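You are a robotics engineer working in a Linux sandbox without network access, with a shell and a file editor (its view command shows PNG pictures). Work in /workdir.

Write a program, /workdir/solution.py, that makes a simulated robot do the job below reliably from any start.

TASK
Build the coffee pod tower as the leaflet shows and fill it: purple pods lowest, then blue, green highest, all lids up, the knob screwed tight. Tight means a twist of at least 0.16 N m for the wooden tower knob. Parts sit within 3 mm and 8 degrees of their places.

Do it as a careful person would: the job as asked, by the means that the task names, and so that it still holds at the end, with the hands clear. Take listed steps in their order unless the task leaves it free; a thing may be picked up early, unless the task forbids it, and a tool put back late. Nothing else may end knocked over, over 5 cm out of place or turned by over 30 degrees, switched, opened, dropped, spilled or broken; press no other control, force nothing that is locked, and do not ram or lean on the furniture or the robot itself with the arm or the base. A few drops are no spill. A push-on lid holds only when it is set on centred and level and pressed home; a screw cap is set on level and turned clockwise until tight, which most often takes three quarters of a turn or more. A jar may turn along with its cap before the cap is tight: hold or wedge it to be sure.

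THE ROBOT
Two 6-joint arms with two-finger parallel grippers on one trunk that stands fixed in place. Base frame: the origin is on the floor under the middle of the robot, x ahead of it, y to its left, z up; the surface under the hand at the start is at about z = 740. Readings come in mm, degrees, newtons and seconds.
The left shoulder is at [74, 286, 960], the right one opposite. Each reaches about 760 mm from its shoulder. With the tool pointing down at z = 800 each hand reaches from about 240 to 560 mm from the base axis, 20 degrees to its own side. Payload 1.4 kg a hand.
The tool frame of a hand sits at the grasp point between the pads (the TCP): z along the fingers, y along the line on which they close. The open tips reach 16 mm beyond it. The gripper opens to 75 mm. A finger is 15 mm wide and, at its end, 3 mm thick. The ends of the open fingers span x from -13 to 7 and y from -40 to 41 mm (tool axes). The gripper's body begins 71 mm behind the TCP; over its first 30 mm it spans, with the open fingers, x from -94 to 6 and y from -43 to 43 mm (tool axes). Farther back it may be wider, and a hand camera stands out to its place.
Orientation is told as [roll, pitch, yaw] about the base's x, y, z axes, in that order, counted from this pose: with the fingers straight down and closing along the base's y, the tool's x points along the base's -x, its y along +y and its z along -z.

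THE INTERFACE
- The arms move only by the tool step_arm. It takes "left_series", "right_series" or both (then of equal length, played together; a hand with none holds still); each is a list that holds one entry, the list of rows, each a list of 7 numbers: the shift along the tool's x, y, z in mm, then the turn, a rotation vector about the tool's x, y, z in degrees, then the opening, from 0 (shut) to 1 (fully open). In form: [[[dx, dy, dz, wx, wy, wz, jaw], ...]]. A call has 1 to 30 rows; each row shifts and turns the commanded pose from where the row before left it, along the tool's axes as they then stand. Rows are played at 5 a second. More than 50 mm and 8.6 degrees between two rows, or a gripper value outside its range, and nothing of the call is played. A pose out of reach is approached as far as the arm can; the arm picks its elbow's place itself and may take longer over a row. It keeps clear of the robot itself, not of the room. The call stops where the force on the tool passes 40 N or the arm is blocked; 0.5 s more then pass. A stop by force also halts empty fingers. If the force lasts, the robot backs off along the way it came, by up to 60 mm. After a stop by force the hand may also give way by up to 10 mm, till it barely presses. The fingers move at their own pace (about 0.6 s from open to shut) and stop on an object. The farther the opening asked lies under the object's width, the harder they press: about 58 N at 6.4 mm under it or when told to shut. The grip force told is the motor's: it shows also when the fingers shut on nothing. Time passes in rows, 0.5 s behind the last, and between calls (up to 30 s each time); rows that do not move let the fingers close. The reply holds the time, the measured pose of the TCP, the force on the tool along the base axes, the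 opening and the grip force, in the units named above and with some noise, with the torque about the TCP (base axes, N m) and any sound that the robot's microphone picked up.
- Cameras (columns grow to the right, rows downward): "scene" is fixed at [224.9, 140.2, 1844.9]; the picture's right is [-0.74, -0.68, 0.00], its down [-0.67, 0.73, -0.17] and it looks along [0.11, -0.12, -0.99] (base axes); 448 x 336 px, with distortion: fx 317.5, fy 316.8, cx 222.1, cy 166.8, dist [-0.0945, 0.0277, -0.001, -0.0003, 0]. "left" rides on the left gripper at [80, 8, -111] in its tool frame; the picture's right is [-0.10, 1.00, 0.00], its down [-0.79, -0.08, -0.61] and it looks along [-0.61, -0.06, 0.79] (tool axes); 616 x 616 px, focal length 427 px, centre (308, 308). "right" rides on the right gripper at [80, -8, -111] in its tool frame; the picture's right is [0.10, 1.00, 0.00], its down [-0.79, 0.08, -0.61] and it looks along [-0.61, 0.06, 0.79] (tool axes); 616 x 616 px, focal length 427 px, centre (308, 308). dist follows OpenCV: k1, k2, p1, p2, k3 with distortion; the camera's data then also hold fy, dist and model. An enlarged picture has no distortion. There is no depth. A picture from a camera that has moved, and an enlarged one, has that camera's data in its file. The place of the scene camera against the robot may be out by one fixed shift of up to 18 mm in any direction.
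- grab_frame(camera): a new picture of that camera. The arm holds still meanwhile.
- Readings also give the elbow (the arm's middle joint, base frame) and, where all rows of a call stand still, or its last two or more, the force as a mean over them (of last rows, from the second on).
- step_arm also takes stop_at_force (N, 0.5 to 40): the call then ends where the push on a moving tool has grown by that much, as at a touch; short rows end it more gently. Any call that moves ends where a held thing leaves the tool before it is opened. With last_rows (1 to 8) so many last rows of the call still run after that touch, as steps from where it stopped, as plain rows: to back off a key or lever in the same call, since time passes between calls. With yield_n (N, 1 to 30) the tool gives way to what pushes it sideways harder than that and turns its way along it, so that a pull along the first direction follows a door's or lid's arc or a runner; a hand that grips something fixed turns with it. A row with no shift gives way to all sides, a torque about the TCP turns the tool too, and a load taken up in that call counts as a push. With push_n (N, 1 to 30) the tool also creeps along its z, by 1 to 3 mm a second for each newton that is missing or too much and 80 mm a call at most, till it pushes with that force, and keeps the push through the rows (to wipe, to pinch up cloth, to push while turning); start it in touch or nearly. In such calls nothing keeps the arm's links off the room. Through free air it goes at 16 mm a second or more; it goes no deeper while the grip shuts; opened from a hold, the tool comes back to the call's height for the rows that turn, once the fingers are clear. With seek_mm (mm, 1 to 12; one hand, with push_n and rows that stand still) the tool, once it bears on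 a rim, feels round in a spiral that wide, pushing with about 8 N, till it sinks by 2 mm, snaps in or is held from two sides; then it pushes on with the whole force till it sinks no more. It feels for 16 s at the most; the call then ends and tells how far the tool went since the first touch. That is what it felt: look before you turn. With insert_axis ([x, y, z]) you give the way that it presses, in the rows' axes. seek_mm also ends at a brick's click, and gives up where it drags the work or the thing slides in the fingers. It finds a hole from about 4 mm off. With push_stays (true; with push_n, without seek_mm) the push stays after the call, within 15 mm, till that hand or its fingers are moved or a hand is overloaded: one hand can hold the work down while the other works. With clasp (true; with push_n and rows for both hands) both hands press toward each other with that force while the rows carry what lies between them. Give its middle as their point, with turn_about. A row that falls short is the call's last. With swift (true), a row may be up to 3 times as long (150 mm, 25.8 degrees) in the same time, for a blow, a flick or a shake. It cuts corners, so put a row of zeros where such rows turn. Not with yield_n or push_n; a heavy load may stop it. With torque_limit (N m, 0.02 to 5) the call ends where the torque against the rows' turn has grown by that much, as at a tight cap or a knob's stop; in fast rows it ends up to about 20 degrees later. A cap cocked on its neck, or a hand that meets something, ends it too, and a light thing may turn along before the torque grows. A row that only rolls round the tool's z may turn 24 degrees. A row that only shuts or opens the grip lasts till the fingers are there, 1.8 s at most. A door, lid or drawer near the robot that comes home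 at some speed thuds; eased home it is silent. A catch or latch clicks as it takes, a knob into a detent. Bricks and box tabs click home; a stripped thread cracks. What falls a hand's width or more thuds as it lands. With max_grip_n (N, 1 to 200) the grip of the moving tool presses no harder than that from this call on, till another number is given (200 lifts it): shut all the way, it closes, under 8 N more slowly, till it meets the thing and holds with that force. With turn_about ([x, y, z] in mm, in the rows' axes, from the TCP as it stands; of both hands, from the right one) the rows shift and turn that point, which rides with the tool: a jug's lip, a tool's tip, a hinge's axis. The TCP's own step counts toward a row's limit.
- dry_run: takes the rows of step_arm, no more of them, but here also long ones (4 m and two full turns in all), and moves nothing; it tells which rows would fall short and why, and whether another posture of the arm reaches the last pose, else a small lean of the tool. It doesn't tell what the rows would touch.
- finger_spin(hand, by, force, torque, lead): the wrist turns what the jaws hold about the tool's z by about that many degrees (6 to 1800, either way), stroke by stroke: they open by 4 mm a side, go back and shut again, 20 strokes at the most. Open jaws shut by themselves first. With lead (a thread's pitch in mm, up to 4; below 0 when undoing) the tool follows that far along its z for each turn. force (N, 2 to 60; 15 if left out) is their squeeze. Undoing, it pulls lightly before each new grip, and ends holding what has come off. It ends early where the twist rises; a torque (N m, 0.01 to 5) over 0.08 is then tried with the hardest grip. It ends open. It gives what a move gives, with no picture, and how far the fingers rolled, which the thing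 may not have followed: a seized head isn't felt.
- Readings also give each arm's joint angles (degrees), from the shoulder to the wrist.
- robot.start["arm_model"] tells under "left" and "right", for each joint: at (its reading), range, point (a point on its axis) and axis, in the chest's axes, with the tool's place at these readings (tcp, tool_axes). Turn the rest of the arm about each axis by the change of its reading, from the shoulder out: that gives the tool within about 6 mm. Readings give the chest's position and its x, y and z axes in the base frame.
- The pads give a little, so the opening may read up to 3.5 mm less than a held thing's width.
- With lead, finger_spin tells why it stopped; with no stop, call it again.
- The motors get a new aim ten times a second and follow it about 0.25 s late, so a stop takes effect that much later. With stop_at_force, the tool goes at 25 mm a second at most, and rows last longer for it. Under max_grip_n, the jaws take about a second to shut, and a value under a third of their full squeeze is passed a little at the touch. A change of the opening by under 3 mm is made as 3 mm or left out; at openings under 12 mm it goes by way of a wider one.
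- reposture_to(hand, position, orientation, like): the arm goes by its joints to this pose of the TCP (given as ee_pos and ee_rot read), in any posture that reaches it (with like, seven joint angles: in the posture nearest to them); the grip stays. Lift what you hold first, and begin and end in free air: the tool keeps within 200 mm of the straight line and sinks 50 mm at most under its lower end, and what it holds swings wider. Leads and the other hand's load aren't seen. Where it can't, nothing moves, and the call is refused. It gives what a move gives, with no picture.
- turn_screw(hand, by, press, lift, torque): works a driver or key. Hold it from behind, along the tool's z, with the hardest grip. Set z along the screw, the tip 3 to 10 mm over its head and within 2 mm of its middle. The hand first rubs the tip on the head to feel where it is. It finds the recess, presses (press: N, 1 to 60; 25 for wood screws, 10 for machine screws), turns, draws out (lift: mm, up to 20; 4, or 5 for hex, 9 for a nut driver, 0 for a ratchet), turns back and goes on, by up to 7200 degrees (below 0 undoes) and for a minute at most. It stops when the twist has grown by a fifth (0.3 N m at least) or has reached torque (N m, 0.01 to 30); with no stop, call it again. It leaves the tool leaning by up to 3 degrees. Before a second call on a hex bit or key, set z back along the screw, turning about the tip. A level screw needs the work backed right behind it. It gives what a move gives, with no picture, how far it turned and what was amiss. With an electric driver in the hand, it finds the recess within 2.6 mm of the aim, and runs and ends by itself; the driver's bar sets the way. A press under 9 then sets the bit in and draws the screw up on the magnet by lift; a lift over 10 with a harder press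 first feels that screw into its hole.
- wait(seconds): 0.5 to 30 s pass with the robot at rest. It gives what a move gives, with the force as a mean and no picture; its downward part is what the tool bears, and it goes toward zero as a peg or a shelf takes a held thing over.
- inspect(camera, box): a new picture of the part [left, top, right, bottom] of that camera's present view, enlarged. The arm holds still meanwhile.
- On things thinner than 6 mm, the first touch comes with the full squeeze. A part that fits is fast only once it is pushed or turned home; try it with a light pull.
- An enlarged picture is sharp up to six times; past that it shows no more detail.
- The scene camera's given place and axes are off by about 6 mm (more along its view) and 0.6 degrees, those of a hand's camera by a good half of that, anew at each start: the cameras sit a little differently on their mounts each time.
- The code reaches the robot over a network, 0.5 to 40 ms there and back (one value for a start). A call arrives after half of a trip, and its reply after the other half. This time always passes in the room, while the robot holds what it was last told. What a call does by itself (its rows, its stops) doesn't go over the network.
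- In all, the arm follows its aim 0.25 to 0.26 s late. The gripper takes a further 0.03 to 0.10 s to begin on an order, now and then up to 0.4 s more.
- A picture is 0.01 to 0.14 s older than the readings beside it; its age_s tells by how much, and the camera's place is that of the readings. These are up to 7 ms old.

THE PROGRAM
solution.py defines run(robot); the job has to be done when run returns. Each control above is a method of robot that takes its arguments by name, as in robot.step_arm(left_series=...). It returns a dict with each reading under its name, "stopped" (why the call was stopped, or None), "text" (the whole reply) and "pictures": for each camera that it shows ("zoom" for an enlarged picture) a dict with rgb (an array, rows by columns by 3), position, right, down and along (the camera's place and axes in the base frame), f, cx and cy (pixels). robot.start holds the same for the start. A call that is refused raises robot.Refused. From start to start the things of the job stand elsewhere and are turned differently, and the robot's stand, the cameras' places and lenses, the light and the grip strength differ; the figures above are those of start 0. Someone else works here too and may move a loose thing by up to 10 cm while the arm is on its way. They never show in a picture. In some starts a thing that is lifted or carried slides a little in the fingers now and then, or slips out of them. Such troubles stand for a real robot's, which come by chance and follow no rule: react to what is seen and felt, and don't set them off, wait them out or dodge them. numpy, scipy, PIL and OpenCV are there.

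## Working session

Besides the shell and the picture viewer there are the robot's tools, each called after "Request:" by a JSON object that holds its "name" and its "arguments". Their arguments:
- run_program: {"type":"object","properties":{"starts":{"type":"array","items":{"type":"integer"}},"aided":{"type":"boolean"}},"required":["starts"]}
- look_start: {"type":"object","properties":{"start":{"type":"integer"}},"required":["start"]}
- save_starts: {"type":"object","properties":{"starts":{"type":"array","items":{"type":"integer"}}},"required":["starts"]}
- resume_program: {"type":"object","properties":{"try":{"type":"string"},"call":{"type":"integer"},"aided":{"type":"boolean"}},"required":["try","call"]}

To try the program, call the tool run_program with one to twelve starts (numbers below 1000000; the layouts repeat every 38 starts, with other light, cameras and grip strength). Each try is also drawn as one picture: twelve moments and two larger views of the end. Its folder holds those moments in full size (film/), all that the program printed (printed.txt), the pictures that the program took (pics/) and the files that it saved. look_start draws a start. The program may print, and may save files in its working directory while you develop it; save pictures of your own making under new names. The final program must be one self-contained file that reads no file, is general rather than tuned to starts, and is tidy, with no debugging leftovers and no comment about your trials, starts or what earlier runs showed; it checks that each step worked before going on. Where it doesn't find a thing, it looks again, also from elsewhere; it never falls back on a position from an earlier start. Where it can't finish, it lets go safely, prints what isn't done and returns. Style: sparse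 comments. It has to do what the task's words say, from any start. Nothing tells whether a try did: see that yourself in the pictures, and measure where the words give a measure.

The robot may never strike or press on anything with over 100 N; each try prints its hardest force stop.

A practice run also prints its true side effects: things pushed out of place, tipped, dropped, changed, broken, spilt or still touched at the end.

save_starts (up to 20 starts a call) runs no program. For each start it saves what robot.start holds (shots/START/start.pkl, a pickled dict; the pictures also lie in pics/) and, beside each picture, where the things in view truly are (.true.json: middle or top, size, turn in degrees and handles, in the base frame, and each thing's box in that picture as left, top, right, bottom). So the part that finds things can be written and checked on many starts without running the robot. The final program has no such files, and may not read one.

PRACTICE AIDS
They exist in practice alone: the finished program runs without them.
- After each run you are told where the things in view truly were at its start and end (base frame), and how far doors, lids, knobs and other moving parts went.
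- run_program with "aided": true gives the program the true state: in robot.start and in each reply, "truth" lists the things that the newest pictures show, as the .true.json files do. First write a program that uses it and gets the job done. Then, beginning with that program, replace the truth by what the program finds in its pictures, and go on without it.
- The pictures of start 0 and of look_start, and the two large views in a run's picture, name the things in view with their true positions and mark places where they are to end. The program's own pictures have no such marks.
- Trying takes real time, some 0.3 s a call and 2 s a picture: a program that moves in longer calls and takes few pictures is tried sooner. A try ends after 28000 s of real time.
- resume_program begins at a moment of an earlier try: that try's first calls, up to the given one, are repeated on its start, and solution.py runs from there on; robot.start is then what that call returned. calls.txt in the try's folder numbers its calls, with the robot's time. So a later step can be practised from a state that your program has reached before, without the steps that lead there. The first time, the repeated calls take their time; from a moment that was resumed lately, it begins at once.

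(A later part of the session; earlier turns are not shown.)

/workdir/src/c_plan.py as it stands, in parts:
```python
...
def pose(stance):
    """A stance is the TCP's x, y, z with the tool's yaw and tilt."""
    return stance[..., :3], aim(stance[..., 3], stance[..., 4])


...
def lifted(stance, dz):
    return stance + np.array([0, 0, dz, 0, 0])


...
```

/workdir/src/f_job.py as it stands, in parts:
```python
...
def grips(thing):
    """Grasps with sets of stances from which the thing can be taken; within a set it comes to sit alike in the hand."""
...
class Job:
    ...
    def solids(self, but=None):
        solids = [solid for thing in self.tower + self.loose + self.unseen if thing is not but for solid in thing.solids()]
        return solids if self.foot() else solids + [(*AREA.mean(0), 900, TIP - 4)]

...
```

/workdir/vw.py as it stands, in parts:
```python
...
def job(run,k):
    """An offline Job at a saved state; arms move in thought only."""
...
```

Request:
{"name": "run_program", "arguments": {"starts": [25,26,27,28,29,30,31,32], "aided": true}}

```text
start 25: the program ran to its end; ended at 2062 s after 1696 calls; force stops 0; side effects: none; picture: runs/036_start25/film.png
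truly, at the start (base frame, mm): pod tower foot middle [463.0, 54.0, 851.0], turned 82.0 degrees; black tier middle [461.0, 408.0, 755.0], turned -90.0 degrees; purple pod middle [336.0, -85.0, 766.0], turned -45.0 degrees; purple pod middle [336.0, -188.0, 766.0], turned -20.0 degrees; purple pod middle [336.0, -346.0, 766.0], turned 50.0 degrees; purple pod middle [503.0, -266.0, 766.0], turned -90.0 degrees; chrome sleeve middle [493.0, -137.0, 764.0], turned -90.0 degrees; black tier middle [461.0, 236.0, 755.0], turned -90.0 degrees; blue pod middle [418.0, -292.0, 766.0], turned 5.0 degrees; blue pod middle [303.0, 25.0, 762.0], turned 127.0 degrees; blue pod middle [415.0, -188.0, 766.0], turned 75.0 degrees; blue pod middle [486.0, -421.0, 762.0], turned -56.0 degrees; chrome sleeve middle [442.0, -351.0, 764.0], turned -22.0 degrees; black tier middle [289.0, 236.0, 755.0], turned -90.0 degrees; green pod middle [257.0, -188.0, 766.0], turned -40.0 degrees; green pod middle [257.0, -346.0, 766.0], turned 30.0 degrees
truly, at the end (base frame, mm): pod tower foot middle [419.0, 51.0, 851.0], turned 51.0 degrees; black tier middle [419.0, 52.0, 829.0], turned -129.0 degrees; purple pod middle [468.0, 55.0, 782.0], turned -17.0 degrees; purple pod middle [370.0, 46.0, 782.0], turned 96.0 degrees; purple pod middle [414.0, 102.0, 782.0], turned 147.0 degrees; purple pod middle [424.0, 2.0, 782.0], turned -35.0 degrees; chrome sleeve middle [419.0, 52.0, 798.0], turned -63.0 degrees; black tier middle [419.0, 51.0, 767.0], turned -129.0 degrees; blue pod middle [424.0, 2.0, 844.0], turned 122.0 degrees; blue pod middle [469.0, 57.0, 844.0], turned -155.0 degrees; blue pod middle [370.0, 47.0, 844.0], turned 41.0 degrees; blue pod middle [415.0, 102.0, 844.0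], turned 52.0 degrees; chrome sleeve middle [419.0, 51.0, 922.0], turned 36.0 degrees; black tier middle [419.0, 51.0, 891.0], turned -130.0 degrees; green pod middle [423.0, 0.0, 906.0], turned -2.0 degrees; green pod middle [416.0, 101.0, 906.0], turned -152.0 degrees
calls 1696 views 165 time 2062.2 cpu 235 tower 21

start 26: the program ran to its end; ended at 2271 s after 1859 calls; force stops 0; side effects: none; picture: runs/036_start26/film.png
truly, at the start (base frame, mm): pod tower foot middle [514.0, 45.0, 851.0], turned -9.0 degrees; black tier middle [561.0, 408.0, 755.0], turned -90.0 degrees; purple pod middle [357.0, -109.0, 766.0], turned -90.0 degrees; purple pod middle [436.0, -188.0, 766.0], turned -20.0 degrees; purple pod middle [325.0, -430.0, 762.0], turned 115.0 degrees; purple pod middle [527.0, -262.0, 766.0], turned 173.0 degrees; chrome sleeve middle [593.0, -137.0, 764.0], turned -90.0 degrees; black tier middle [561.0, 236.0, 755.0], turned -90.0 degrees; blue pod middle [357.0, -267.0, 766.0], turned -65.0 degrees; blue pod middle [516.0, -110.0, 766.0], turned -180.0 degrees; blue pod middle [515.0, -188.0, 766.0], turned 75.0 degrees; blue pod middle [614.0, -419.0, 762.0], turned 170.0 degrees; chrome sleeve middle [607.0, -324.0, 764.0], turned 170.0 degrees; black tier middle [389.0, 236.0, 755.0], turned -90.0 degrees; green pod middle [357.0, -188.0, 766.0], turned -40.0 degrees; green pod middle [357.0, -346.0, 766.0], turned 30.0 degrees
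truly, at the end (base frame, mm): pod tower foot middle [405.0, 42.0, 851.0], turned -37.0 degrees; black tier middle [405.0, 43.0, 891.0], turned 144.0 degrees; purple pod middle [356.0, 37.0, 782.0], turned -119.0 degrees; black tier middle [405.0, 42.0, 829.0], turned -36.0 degrees; blue pod middle [399.0, 91.0, 844.0], turned -25.0 degrees; blue pod middle [356.0, 35.0, 844.0], turned 43.0 degrees; chrome sleeve middle [405.0, 42.0, 922.0], turned -130.0 degrees; black tier middle [405.0, 43.0, 767.0], turned -128.0 degrees; green pod middle [397.0, 91.0, 906.0], turned 20.0 degrees; green pod middle [455.0, 52.0, 906.0], turned 50.0 degrees; green pod middle [413.0, -6.0, 906.0], turned -170.0 degrees; green pod middle [356.0, 34.0, 906.0], turned -128.0 degrees; brass collar middle [405.0, 42.0, 946.0], turned 44.0 degrees; wooden tower knob middle [405.0, 42.0, 966.0], turned -173.0 degrees; ginger tin middle [435.0, -685.0, 778.0], turned -95.0 degrees
[state 42 tower 18 call 1305 view 142] Trying again: the sleeve is not where it was
calls 1859 views 207 time 2270.9 cpu 282 tower 21

start 27: the program ran to its end; ended at 2229 s after 1882 calls; force stops 0; side effects: none; picture: runs/036_start27/film.png
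truly, at the start (base frame, mm): pod tower foot middle [557.0, 143.0, 851.0], turned -92.0 degrees; black tier middle [608.0, 497.0, 755.0], turned -91.0 degrees; purple pod middle [407.0, -9.0, 766.0], turned -90.0 degrees; purple pod middle [486.0, -88.0, 766.0], turned -20.0 degrees; purple pod middle [486.0, -246.0, 766.0], turned 50.0 degrees; purple pod middle [565.0, -167.0, 766.0], turned 120.0 degrees; chrome sleeve middle [643.0, -37.0, 764.0], turned -90.0 degrees; black tier middle [606.0, 325.0, 755.0], turned -91.0 degrees; blue pod middle [406.0, -190.0, 766.0], turned -6.0 degrees; blue pod middle [414.0, 89.0, 762.0], turned 110.0 degrees; blue pod middle [565.0, -88.0, 766.0], turned 75.0 degrees; blue pod middle [599.0, -317.0, 762.0], turned 49.0 degrees; chrome sleeve middle [625.0, -110.0, 764.0], turned -2.0 degrees; black tier middle [434.0, 327.0, 755.0], turned -91.0 degrees; green pod middle [407.0, -88.0, 766.0], turned -40.0 degrees; green pod middle [393.0, -318.0, 762.0], turned -146.0 degrees
truly, at the end (base frame, mm): pod tower foot middle [423.0, 140.0, 851.0], turned -113.0 degrees; black tier middle [423.0, 141.0, 891.0], turned -115.0 degrees; black tier middle [423.0, 140.0, 829.0], turned -25.0 degrees; blue pod middle [376.0, 123.0, 844.0], turned 14.0 degrees; blue pod middle [406.0, 188.0, 844.0], turned 81.0 degrees; black tier middle [423.0, 140.0, 767.0], turned -115.0 degrees; green pod middle [377.0, 124.0, 906.0], turned 10.0 degrees; green pod middle [440.0, 94.0, 906.0], turned -66.0 degrees; green pod middle [407.0, 187.0, 906.0], turned 167.0 degrees; green pod middle [470.0, 157.0, 906.0], turned -139.0 degrees; chrome sleeve middle [422.0, 141.0, 922.0], turned 46.0 degrees; brass collar middle [423.0, 140.0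, 946.0], turned 10.0 degrees; wooden tower knob middle [423.0, 140.0, 966.0], turned 13.0 degrees; ginger tin middle [485.0, -585.0, 778.0], turned -95.0 degrees
[state 5 tower 2 call 318 view 53] Trying again: the purple pod has been moved
[state 10 tower 4 call 415 view 63] Trying again: the fingers met something over the purple pod
[state 30 tower 12 call 916 view 108] Trying again: the fingers met something over the sleeve
[state 32 tower 12 call 960 view 112] Trying again: the sleeve has been moved
[state 44 tower 17 call 1256 view 139] Trying again: the green pod cannot be set down
calls 1882 views 187 time 2228.9 cpu 239 tower 21

start 28: the program ran to its end; ended at 1442 s after 1256 calls; force stops 0; side effects: none; picture: runs/036_start28/film.png
truly, at the start (base frame, mm): pod tower foot middle [465.0, 152.0, 851.0], turned 3.0 degrees; black tier middle [461.0, 508.0, 755.0], turned -90.0 degrees; purple pod middle [287.0, 15.0, 766.0], turned -134.0 degrees; purple pod middle [319.0, -76.0, 766.0], turned -19.0 degrees; purple pod middle [241.0, -339.0, 762.0], turned -69.0 degrees; purple pod middle [399.0, -154.0, 766.0], turned 121.0 degrees; chrome sleeve middle [475.0, -23.0, 764.0], turned -89.0 degrees; black tier middle [461.0, 336.0, 755.0], turned -90.0 degrees; blue pod middle [241.0, -156.0, 766.0], turned -64.0 degrees; blue pod middle [255.0, 182.0, 762.0], turned 106.0 degrees; blue pod middle [398.0, -75.0, 766.0], turned 76.0 degrees; blue pod middle [429.0, -318.0, 762.0], turned 125.0 degrees; chrome sleeve middle [332.0, -229.0, 764.0], turned -139.0 degrees; black tier middle [289.0, 336.0, 755.0], turned -90.0 degrees; green pod middle [240.0, -77.0, 766.0], turned -39.0 degrees; green pod middle [335.0,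 -322.0, 762.0], turned -167.0 degrees
truly, at the end (base frame, mm): pod tower foot middle [414.0, 148.0, 851.0], turned -23.0 degrees; black tier middle [414.0, 148.0, 829.0], turned 157.0 degrees; purple pod middle [369.0, 129.0, 782.0], turned 100.0 degrees; black tier middle [414.0, 148.0, 767.0], turned -113.0 degrees; blue pod middle [397.0, 195.0, 844.0], turned -34.0 degrees; blue pod middle [368.0, 131.0, 844.0], turned 145.0 degrees; black tier middle [414.0, 148.0, 891.0], turned 157.0 degrees; green pod middle [395.0, 194.0, 906.0], turned -9.0 degrees; green pod middle [433.0, 102.0, 906.0], turned -116.0 degrees; green pod middle [461.0, 166.0, 906.0], turned 152.0 degrees; green pod middle [368.0, 130.0, 906.0], turned -161.0 degrees; chrome sleeve middle [414.0, 148.0, 922.0], turned -14.0 degrees; wooden tower knob middle [249.0, 505.0, 759.0], turned -129.0 degrees; ginger tin middle [335.0, -585.0, 778.0], turned -95.0 degrees; tier tray middle [375.0, 422.0, 746.0], turned -90.0 degrees; paprika tin middle [340.0, -680.0, 778.0], turned -86.0 degrees
[state 43 tower 19 call 1255 view 135] Trying again: there is no way to move a part that has to go
[state 44 tower 19 call 1255 view 135] Trying again: there is no way to move a part that has to go
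[state 45 tower 19 call 1255 view 135] Trying again: there is no way to move a part that has to go
[state 46 tower 19 call 1255 view 135] Trying again: there is no way to move a part that has to go
[state 47 tower 19 call 1255 view 135] Trying again: there is no way to move a part that has to go
[state 48 tower 19 call 1255 view 135] Trying again: there is no way to move a part that has to go
[state 49 tower 19 call 1255 view 135] Trying again: there is no way to move a part that has to go
[state 50 tower 19 call 1255 view 135] Trying again: there is no way to move a part that has to go
[state 51 tower 19 call 1255 view 135] Trying again: there is no way to move a part that has to go
[state 52 tower 19 call 1255 view 135] Trying again: there is no way to move a part that has to go
[state 53 tower 19 call 1255 view 135] there is no way to move a part that has to go
    ~~~~~~~~~~^^^^^^^^^^^^^^^^^^^^^^^^^^^^^^^^^^^^^^^^^^^^^^^^^^^^^^^^^^^^^^^^^^^^^^
  File "solution.py", line 2107, in g
    try: r = f(self, *a, **k)
             ~^^^^^^^^^^^^^^^
  File "solution.py", line 1554, in relay
    raise Trouble('there is no way to move a part that has to go')
<run_path>.Trouble: there is no way to move a part that has to go

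During handling of the above exception, another exception occurred:

Traceback (most recent call last):
  File "solution.py", line 2137, in work
    try: _work(self)
         ~~~~~^^^^^^
  File "solution.py", line 2039, in work
    self.build()
    ~~~~~~~~~~^^
  File "solution.py", line 2032, in build
    self.step()
    ~~~~~~~~~^^
  File "solution.py", line 2151, in step
    if len(TROUBLES) > CAP: print(e); raise RuntimeError('debug cap')
                                      ^^^^^^^^^^^^^^^^^^^^^^^^^^^^^^^
RuntimeError: debug cap

Not finished (debug cap). Still to do: washer, knob, tightening the knob
calls 1256 views 135 time 1441.6 cpu 301 tower 19

start 29: the program ran to its end; ended at 2062 s after 1783 calls; force stops 0; side effects: none; picture: runs/036_start29/film.png
truly, at the start (base frame, mm): pod tower foot middle [507.0, 153.0, 851.0], turned -96.0 degrees; black tier middle [511.0, 508.0, 755.0], turned -90.0 degrees; purple pod middle [341.0, 15.0, 766.0], turned 157.0 degrees; purple pod middle [386.0, -88.0, 766.0], turned -20.0 degrees; purple pod middle [384.0, -338.0, 762.0], turned -146.0 degrees; purple pod middle [475.0, -240.0, 766.0], turned 97.0 degrees; chrome sleeve middle [543.0, -37.0, 764.0], turned -90.0 degrees; black tier middle [511.0, 336.0, 755.0], turned -90.0 degrees; blue pod middle [307.0, -167.0, 766.0], turned -65.0 degrees; blue pod middle [306.0, 149.0, 762.0], turned 119.0 degrees; blue pod middle [465.0, -88.0, 766.0], turned 75.0 degrees; blue pod middle [521.0, -324.0, 762.0], turned 169.0 degrees; chrome sleeve middle [359.0, -266.0, 764.0], turned 19.0 degrees; black tier middle [339.0, 336.0, 755.0], turned -90.0 degrees; green pod middle [307.0, -88.0, 766.0], turned -40.0 degrees; green pod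 middle [287.0, -316.0, 762.0], turned -54.0 degrees
truly, at the end (base frame, mm): black tier middle [409.0, 150.0, 891.0], turned -117.0 degrees; purple pod middle [364.0, 130.0, 782.0], turned 116.0 degrees; blue pod middle [392.0, 197.0, 844.0], turned -83.0 degrees; blue pod middle [363.0, 133.0, 844.0], turned 117.0 degrees; chrome sleeve middle [409.0, 150.0, 922.0], turned 79.0 degrees; black tier middle [409.0, 150.0, 829.0], turned 156.0 degrees; green pod middle [362.0, 134.0, 906.0], turned 20.0 degrees; green pod middle [425.0, 103.0, 906.0], turned 96.0 degrees; green pod middle [457.0, 167.0, 906.0], turned 150.0 degrees; green pod middle [394.0, 197.0, 906.0], turned -128.0 degrees; brass collar middle [409.0, 150.0, 946.0], turned 85.0 degrees; wooden tower knob middle [409.0, 149.0, 966.0], turned -57.0 degrees; ginger tin middle [385.0, -585.0, 778.0], turned -95.0 degrees; tier tray middle [425.0, 422.0, 746.0], turned -90.0 degrees; nutmeg tin middle [465.0, -585.0, 778.0], turned -84.0 degrees
calls 1783 views 165 time 2061.9 cpu 216 tower 21

start 30: the program ran to its end; ended at 1989 s after 1722 calls; force stops 0; side effects: none; picture: runs/036_start30/film.png
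truly, at the start (base frame, mm): pod tower foot middle [568.0, 250.0, 851.0], turned 1.0 degrees; black tier middle [560.0, 602.0, 755.0], turned -91.0 degrees; purple pod middle [352.0, 104.0, 766.0], turned -91.0 degrees; purple pod middle [429.0, 23.0, 766.0], turned -21.0 degrees; purple pod middle [478.0, -149.0, 766.0], turned 92.0 degrees; purple pod middle [506.0, -57.0, 766.0], turned 119.0 degrees; chrome sleeve middle [587.0, 71.0, 764.0], turned -91.0 degrees; black tier middle [556.0, 430.0, 755.0], turned -91.0 degrees; blue pod middle [348.0, -54.0, 766.0], turned -66.0 degrees; blue pod middle [457.0, 116.0, 766.0], turned -123.0 degrees; blue pod middle [508.0, 22.0, 766.0], turned 74.0 degrees; blue pod middle [407.0, -226.0, 762.0], turned 80.0 degrees; chrome sleeve middle [605.0, -236.0, 760.0], turned 28.0 degrees; black tier middle [384.0, 434.0, 755.0], turned -91.0 degrees; green pod middle [350.0, 25.0, 766.0], turned -41.0 degrees; green pod middle [588.0, -142.0, 766.0], turned -150.0 degrees
truly, at the end (base frame, mm): pod tower foot middle [412.0, 256.0, 851.0], turned -8.0 degrees; black tier middle [412.0, 256.0, 891.0], turned -99.0 degrees; purple pod middle [452.0, 286.0, 782.0], turned -21.0 degrees; purple pod middle [382.0, 295.0, 782.0], turned -21.0 degrees; purple pod middle [373.0, 226.0, 782.0], turned -152.0 degrees; black tier middle [412.0, 256.0, 829.0], turned -100.0 degrees; blue pod middle [454.0, 283.0, 844.0], turned -84.0 degrees; blue pod middle [373.0, 227.0, 844.0], turned 122.0 degrees; blue pod middle [384.0, 297.0, 844.0], turned 80.0 degrees; chrome sleeve middle [412.0, 255.0, 922.0], turned 108.0 degrees; black tier middle [413.0, 256.0, 767.0], turned -98.0 degrees; green pod middle [441.0, 214.0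, 906.0], turned -11.0 degrees; green pod middle [372.0, 226.0, 906.0], turned -40.0 degrees; green pod middle [383.0, 295.0, 906.0], turned 108.0 degrees; green pod middle [454.0, 286.0, 906.0], turned -93.0 degrees; brass collar middle [412.0, 256.0, 946.0], turned -111.0 degrees
calls 1722 views 171 time 1988.8 cpu 218 tower 21

start 31: the program ran to its end; ended at 1949 s after 1694 calls; force stops 0; side effects: none; picture: runs/036_start31/film.png
truly, at the start (base frame, mm): pod tower foot middle [506.0, 247.0, 851.0], turned -81.0 degrees; black tier middle [561.0, 608.0, 755.0], turned -90.0 degrees; purple pod middle [360.0, 257.0, 762.0], turned -170.0 degrees; purple pod middle [436.0, 12.0, 766.0], turned -20.0 degrees; purple pod middle [436.0, -146.0, 766.0], turned 50.0 degrees; purple pod middle [515.0, -67.0, 766.0], turned 120.0 degrees; chrome sleeve middle [593.0, 63.0, 764.0], turned -90.0 degrees; black tier middle [561.0, 436.0, 755.0], turned -90.0 degrees; blue pod middle [357.0, -67.0, 766.0], turned -65.0 degrees; blue pod middle [436.0, 91.0, 766.0], turned 5.0 degrees; blue pod middle [515.0, 12.0, 766.0], turned 75.0 degrees; blue pod middle [610.0, -2.0, 766.0], turned 81.0 degrees; chrome sleeve middle [527.0, -219.0, 760.0], turned -110.0 degrees; black tier middle [389.0, 436.0, 755.0], turned -90.0 degrees; green pod middle [357.0, 12.0, 766.0], turned -40.0 degrees; green pod middle [342.0, -221.0, 762.0], turned 120.0 degrees
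truly, at the end (base frame, mm): pod tower foot middle [411.0, 250.0, 851.0], turned -99.0 degrees; black tier middle [412.0, 250.0, 891.0], turned -97.0 degrees; black tier middle [412.0, 250.0, 829.0], turned -97.0 degrees; blue pod middle [382.0, 291.0, 844.0], turned 95.0 degrees; blue pod middle [373.0, 219.0, 844.0], turned 132.0 degrees; chrome sleeve middle [411.0, 250.0, 922.0], turned -31.0 degrees; black tier middle [412.0, 249.0, 767.0], turned -98.0 degrees; green pod middle [450.0, 280.0, 906.0], turned 0.0 degrees; green pod middle [373.0, 219.0, 906.0], turned -141.0 degrees; green pod middle [443.0, 211.0, 906.0], turned 79.0 degrees; green pod middle [381.0, 288.0, 906.0], turned 149.0 degrees; brass collar middle [411.0, 250.0, 946.0], turned 80.0 degrees; wooden tower knob middle [411.0, 250.0, 966.0], turned -6.0 degrees; ginger tin middle [435.0, -485.0, 778.0], turned -95.0 degrees; paprika tin middle [440.0, -580.0, 778.0], turned -86.0 degrees; tier tray middle [475.0, 522.0, 746.0], turned -90.0 degrees
[state 45 tower 20 call 1303 view 141] Trying again: the knob cannot be set down
calls 1694 views 168 time 1948.6 cpu 213 tower 21

start 32: the program ran to its end; ended at 2084 s after 1839 calls; force stops 0; side effects: none; picture: runs/036_start32/film.png
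truly, at the start (base frame, mm): pod tower foot middle [506.0, 144.0, 851.0], turned -96.0 degrees; black tier middle [532.0, 507.0, 755.0], turned -90.0 degrees; purple pod middle [345.0, 133.0, 762.0], turned 115.0 degrees; purple pod middle [436.0, -88.0, 766.0], turned -20.0 degrees; purple pod middle [346.0, -327.0, 762.0], turned 84.0 degrees; purple pod middle [604.0, -130.0, 766.0], turned -132.0 degrees; chrome sleeve middle [593.0, -37.0, 764.0], turned -90.0 degrees; black tier middle [533.0, 335.0, 755.0], turned -90.0 degrees; blue pod middle [357.0, -167.0, 766.0], turned -65.0 degrees; blue pod middle [436.0, -9.0, 766.0], turned 5.0 degrees; blue pod middle [515.0, -88.0, 766.0], turned 75.0 degrees; blue pod middle [601.0, -319.0, 762.0], turned -54.0 degrees; chrome sleeve middle [591.0, -256.0, 764.0], turned 101.0 degrees; black tier middle [361.0, 335.0, 755.0], turned -90.0 degrees; green pod middle [357.0, -88.0, 766.0], turned -40.0 degrees; green pod middle [357.0, -246.0, 766.0], turned 30.0 degrees
truly, at the end (base frame, mm): pod tower foot middle [408.0, 149.0, 851.0], turned -114.0 degrees; black tier middle [408.0, 148.0, 891.0], turned -116.0 degrees; black tier middle [408.0, 148.0, 767.0], turned -114.0 degrees; blue pod middle [390.0, 195.0, 844.0], turned -76.0 degrees; blue pod middle [362.0, 130.0, 844.0], turned 54.0 degrees; chrome sleeve middle [408.0, 149.0, 922.0], turned 170.0 degrees; black tier middle [408.0, 149.0, 829.0], turned -113.0 degrees; green pod middle [424.0, 102.0, 906.0], turned -30.0 degrees; green pod middle [456.0, 164.0, 906.0], turned 108.0 degrees; green pod middle [391.0, 195.0, 906.0], turned 110.0 degrees; green pod middle [361.0, 132.0, 906.0], turned -126.0 degrees; brass collar middle [408.0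, 149.0, 946.0], turned 27.0 degrees; wooden tower knob middle [408.0, 149.0, 966.0], turned -156.0 degrees; ginger tin middle [435.0, -585.0, 778.0], turned -95.0 degrees; tier tray middle [447.0, 421.0, 746.0], turned -90.0 degrees; paprika tin middle [440.0, -680.0, 778.0], turned -86.0 degrees
[state 46 tower 20 call 1456 view 145] Trying again: the knob did not go in
calls 1839 views 172 time 2083.5 cpu 207 tower 21
```

```bash
cd /workdir; cat > t7.py <<'EOF'
from vw import *
J=job('036_start28',43)
print(J.loose and [(str(t),t.p) for t in J.loose], J.ground.trays)
t=[t for t in J.loose if t.kind=='washer'][0]
arm=J.left
for grasp,o in grips(t):
    reach=np.minimum(arm.reach(o),arm.reach(lifted(o,50)))
    room=np.min([arm.room(lifted(o,dz),J.solids(t),grasp.opening) for dz in (0,25,50)],0)
    room2=np.min([arm.room(lifted(o,dz),[],grasp.opening) for dz in (0,25,50)],0)
    p,R=pose(o); tips = np.array([p + R @ [x, y * (grasp.opening / 2 + 2), 16] for x in (-5, 7) for y in np.linspace(-1, 1, 9)])
    rim=J.ground.rim(tips).min(0)
    print(o[0,4],[(int(a),int(b),int(c),int(d),int(e)) for a,b,c,d,e in zip(o[:,3],reach,room,room2,rim) if b>0 and d>-25])
EOF
OMP_NUM_THREADS=1 python t7.py; python vw.py 036_start28 0 1 2 3 4 5 6 7 8 9 | tail -1
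```

```text
[('knob', array([236.89, 513.16, 743.01])), ('washer', array([176.28, 555.46, 743.  ]))] [(array([ 374., -108.]), array([[ 1.  , -0.05],
       [ 0.05,  1.  ]])), (array([370., 440.]), array([[ 1.  , -0.03],
       [ 0.03,  1.  ]]))]
20.0 [(-50, 22, -18, -18, -2), (-40, 33, -12, -12, -3), (-30, 43, -9, -9, 0), (-20, 49, -6, -6, 2), (-10, 45, -2, -2, 6), (0, 41, -7, 2, 10), (10, 37, -2, -2, 8), (20, 33, -6, -6, 4), (30, 31, -9, -9, 0), (40, 29, -12, -12, -2), (50, 27, -18, -18, -3)]
10.0 [(-40, 27, -18, -18, -3), (-30, 37, -11, -11, -1), (-20, 46, -5, -5, 2), (-10, 50, -1, -1, 5), (0, 47, 0, 0, 9), (10, 45, -1, -1, 7), (20, 43, -5, -5, 3), (30, 41, -11, -11, 0), (40, 40, -18, -18, -2)]
0.0 [(-30, 30, -22, -22, -1), (-20, 40, -14, -14, 1), (-10, 46, -9, -9, 5), (0, 47, -9, -9, 9), (10, 49, -9, -9, 6), (20, 51, -14, -14, 2), (30, 52, -22, -22, 0)]
-10.0 []
-20.0 []
-30.0 []
-40.0 []
-46.0 [(150, 9, -24, -24, 2)]
-52.0 [(140, 16, -22, -22, 0), (150, 2, -18, -18, 2)]
```

View /workdir/runs/036_start28/film.png

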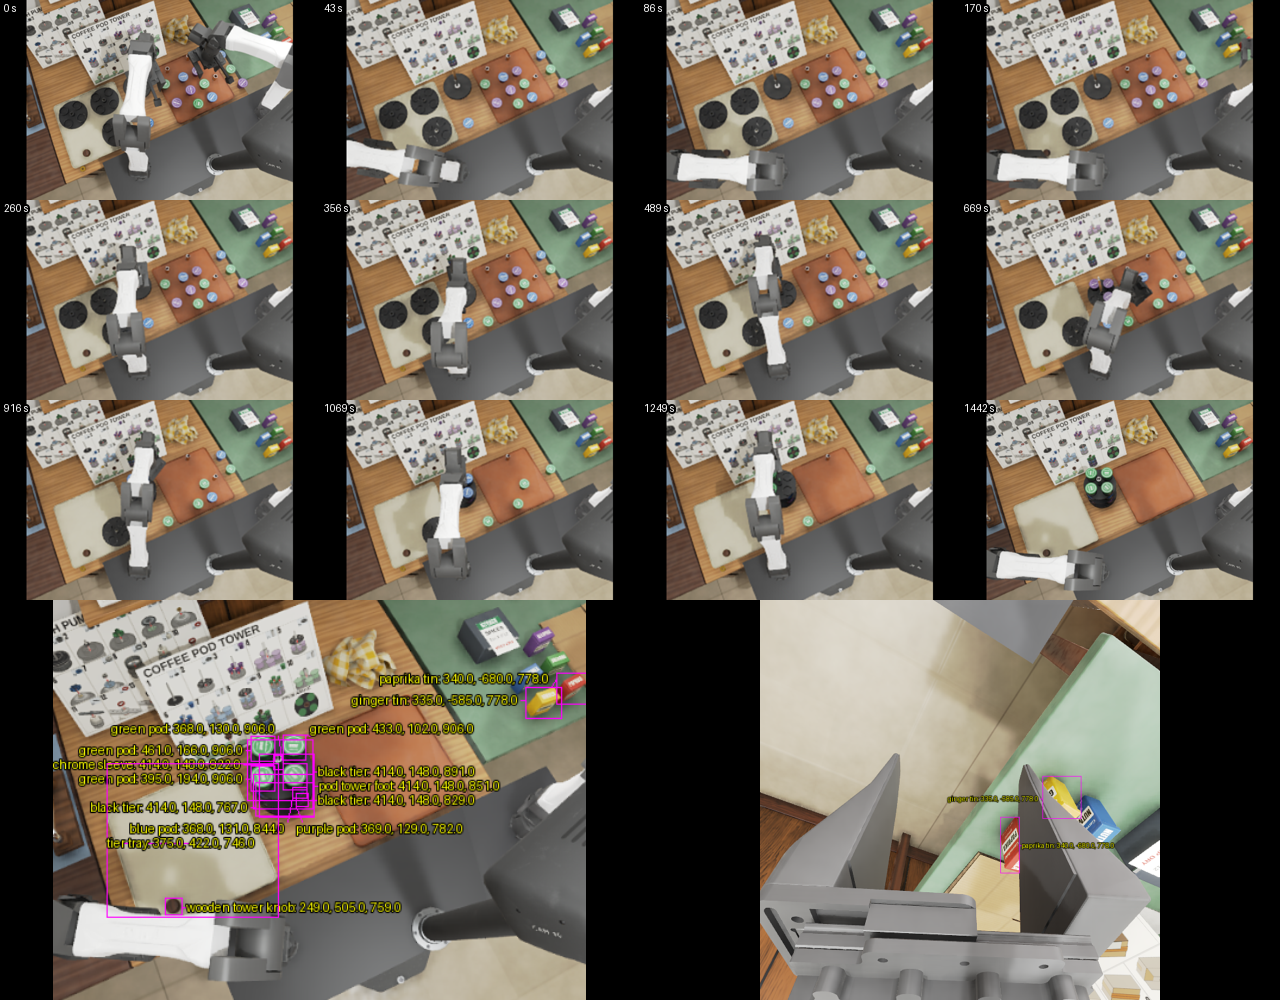

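```bash
cd /workdir && ls runs/036_start28/film | head -30; cat start0/pics/000_scene.json; python - <<'EOF'
import cv2,glob
f=sorted(glob.glob('/workdir/runs/036_start28/film/*'))
ims=[cv2.imread(x) for x in f if x.endswith(('png','jpg'))]
print([i.shape for i in ims])
cv2.imwrite('/workdir/view/m.png',cv2.resize(ims[8],None,fx=3.5,fy=3.5,interpolation=cv2.INTER_CUBIC))
EOF
```

```text
00_0s.png
01_43s.png
02_86s.png
03_170s.png
04_260s.png
05_356s.png
06_489s.png
07_669s.png
08_916s.png
09_1069s.png
10_1249s.png
11_1442s.png
{"position": [224.9, 140.2, 1844.9], "right": [-0.7365, -0.6765, 0.0], "down": [-0.6669, 0.7261, -0.1673], "along": [0.1132, -0.1232, -0.9859], "f": 317.5, "cx": 222.1, "cy": 166.8, "fy": 316.8, "dist": [-0.0945, 0.0277, -0.001, -0.0003, 0], "model": "radial", "age_s": 0.049}[(400, 640, 3), (400, 640, 3), (400, 640, 3), (400, 640, 3), (400, 640, 3), (400, 640, 3), (400, 640, 3), (400, 640, 3), (400, 640, 3), (400, 640, 3), (400, 640, 3), (400, 640, 3)]
```

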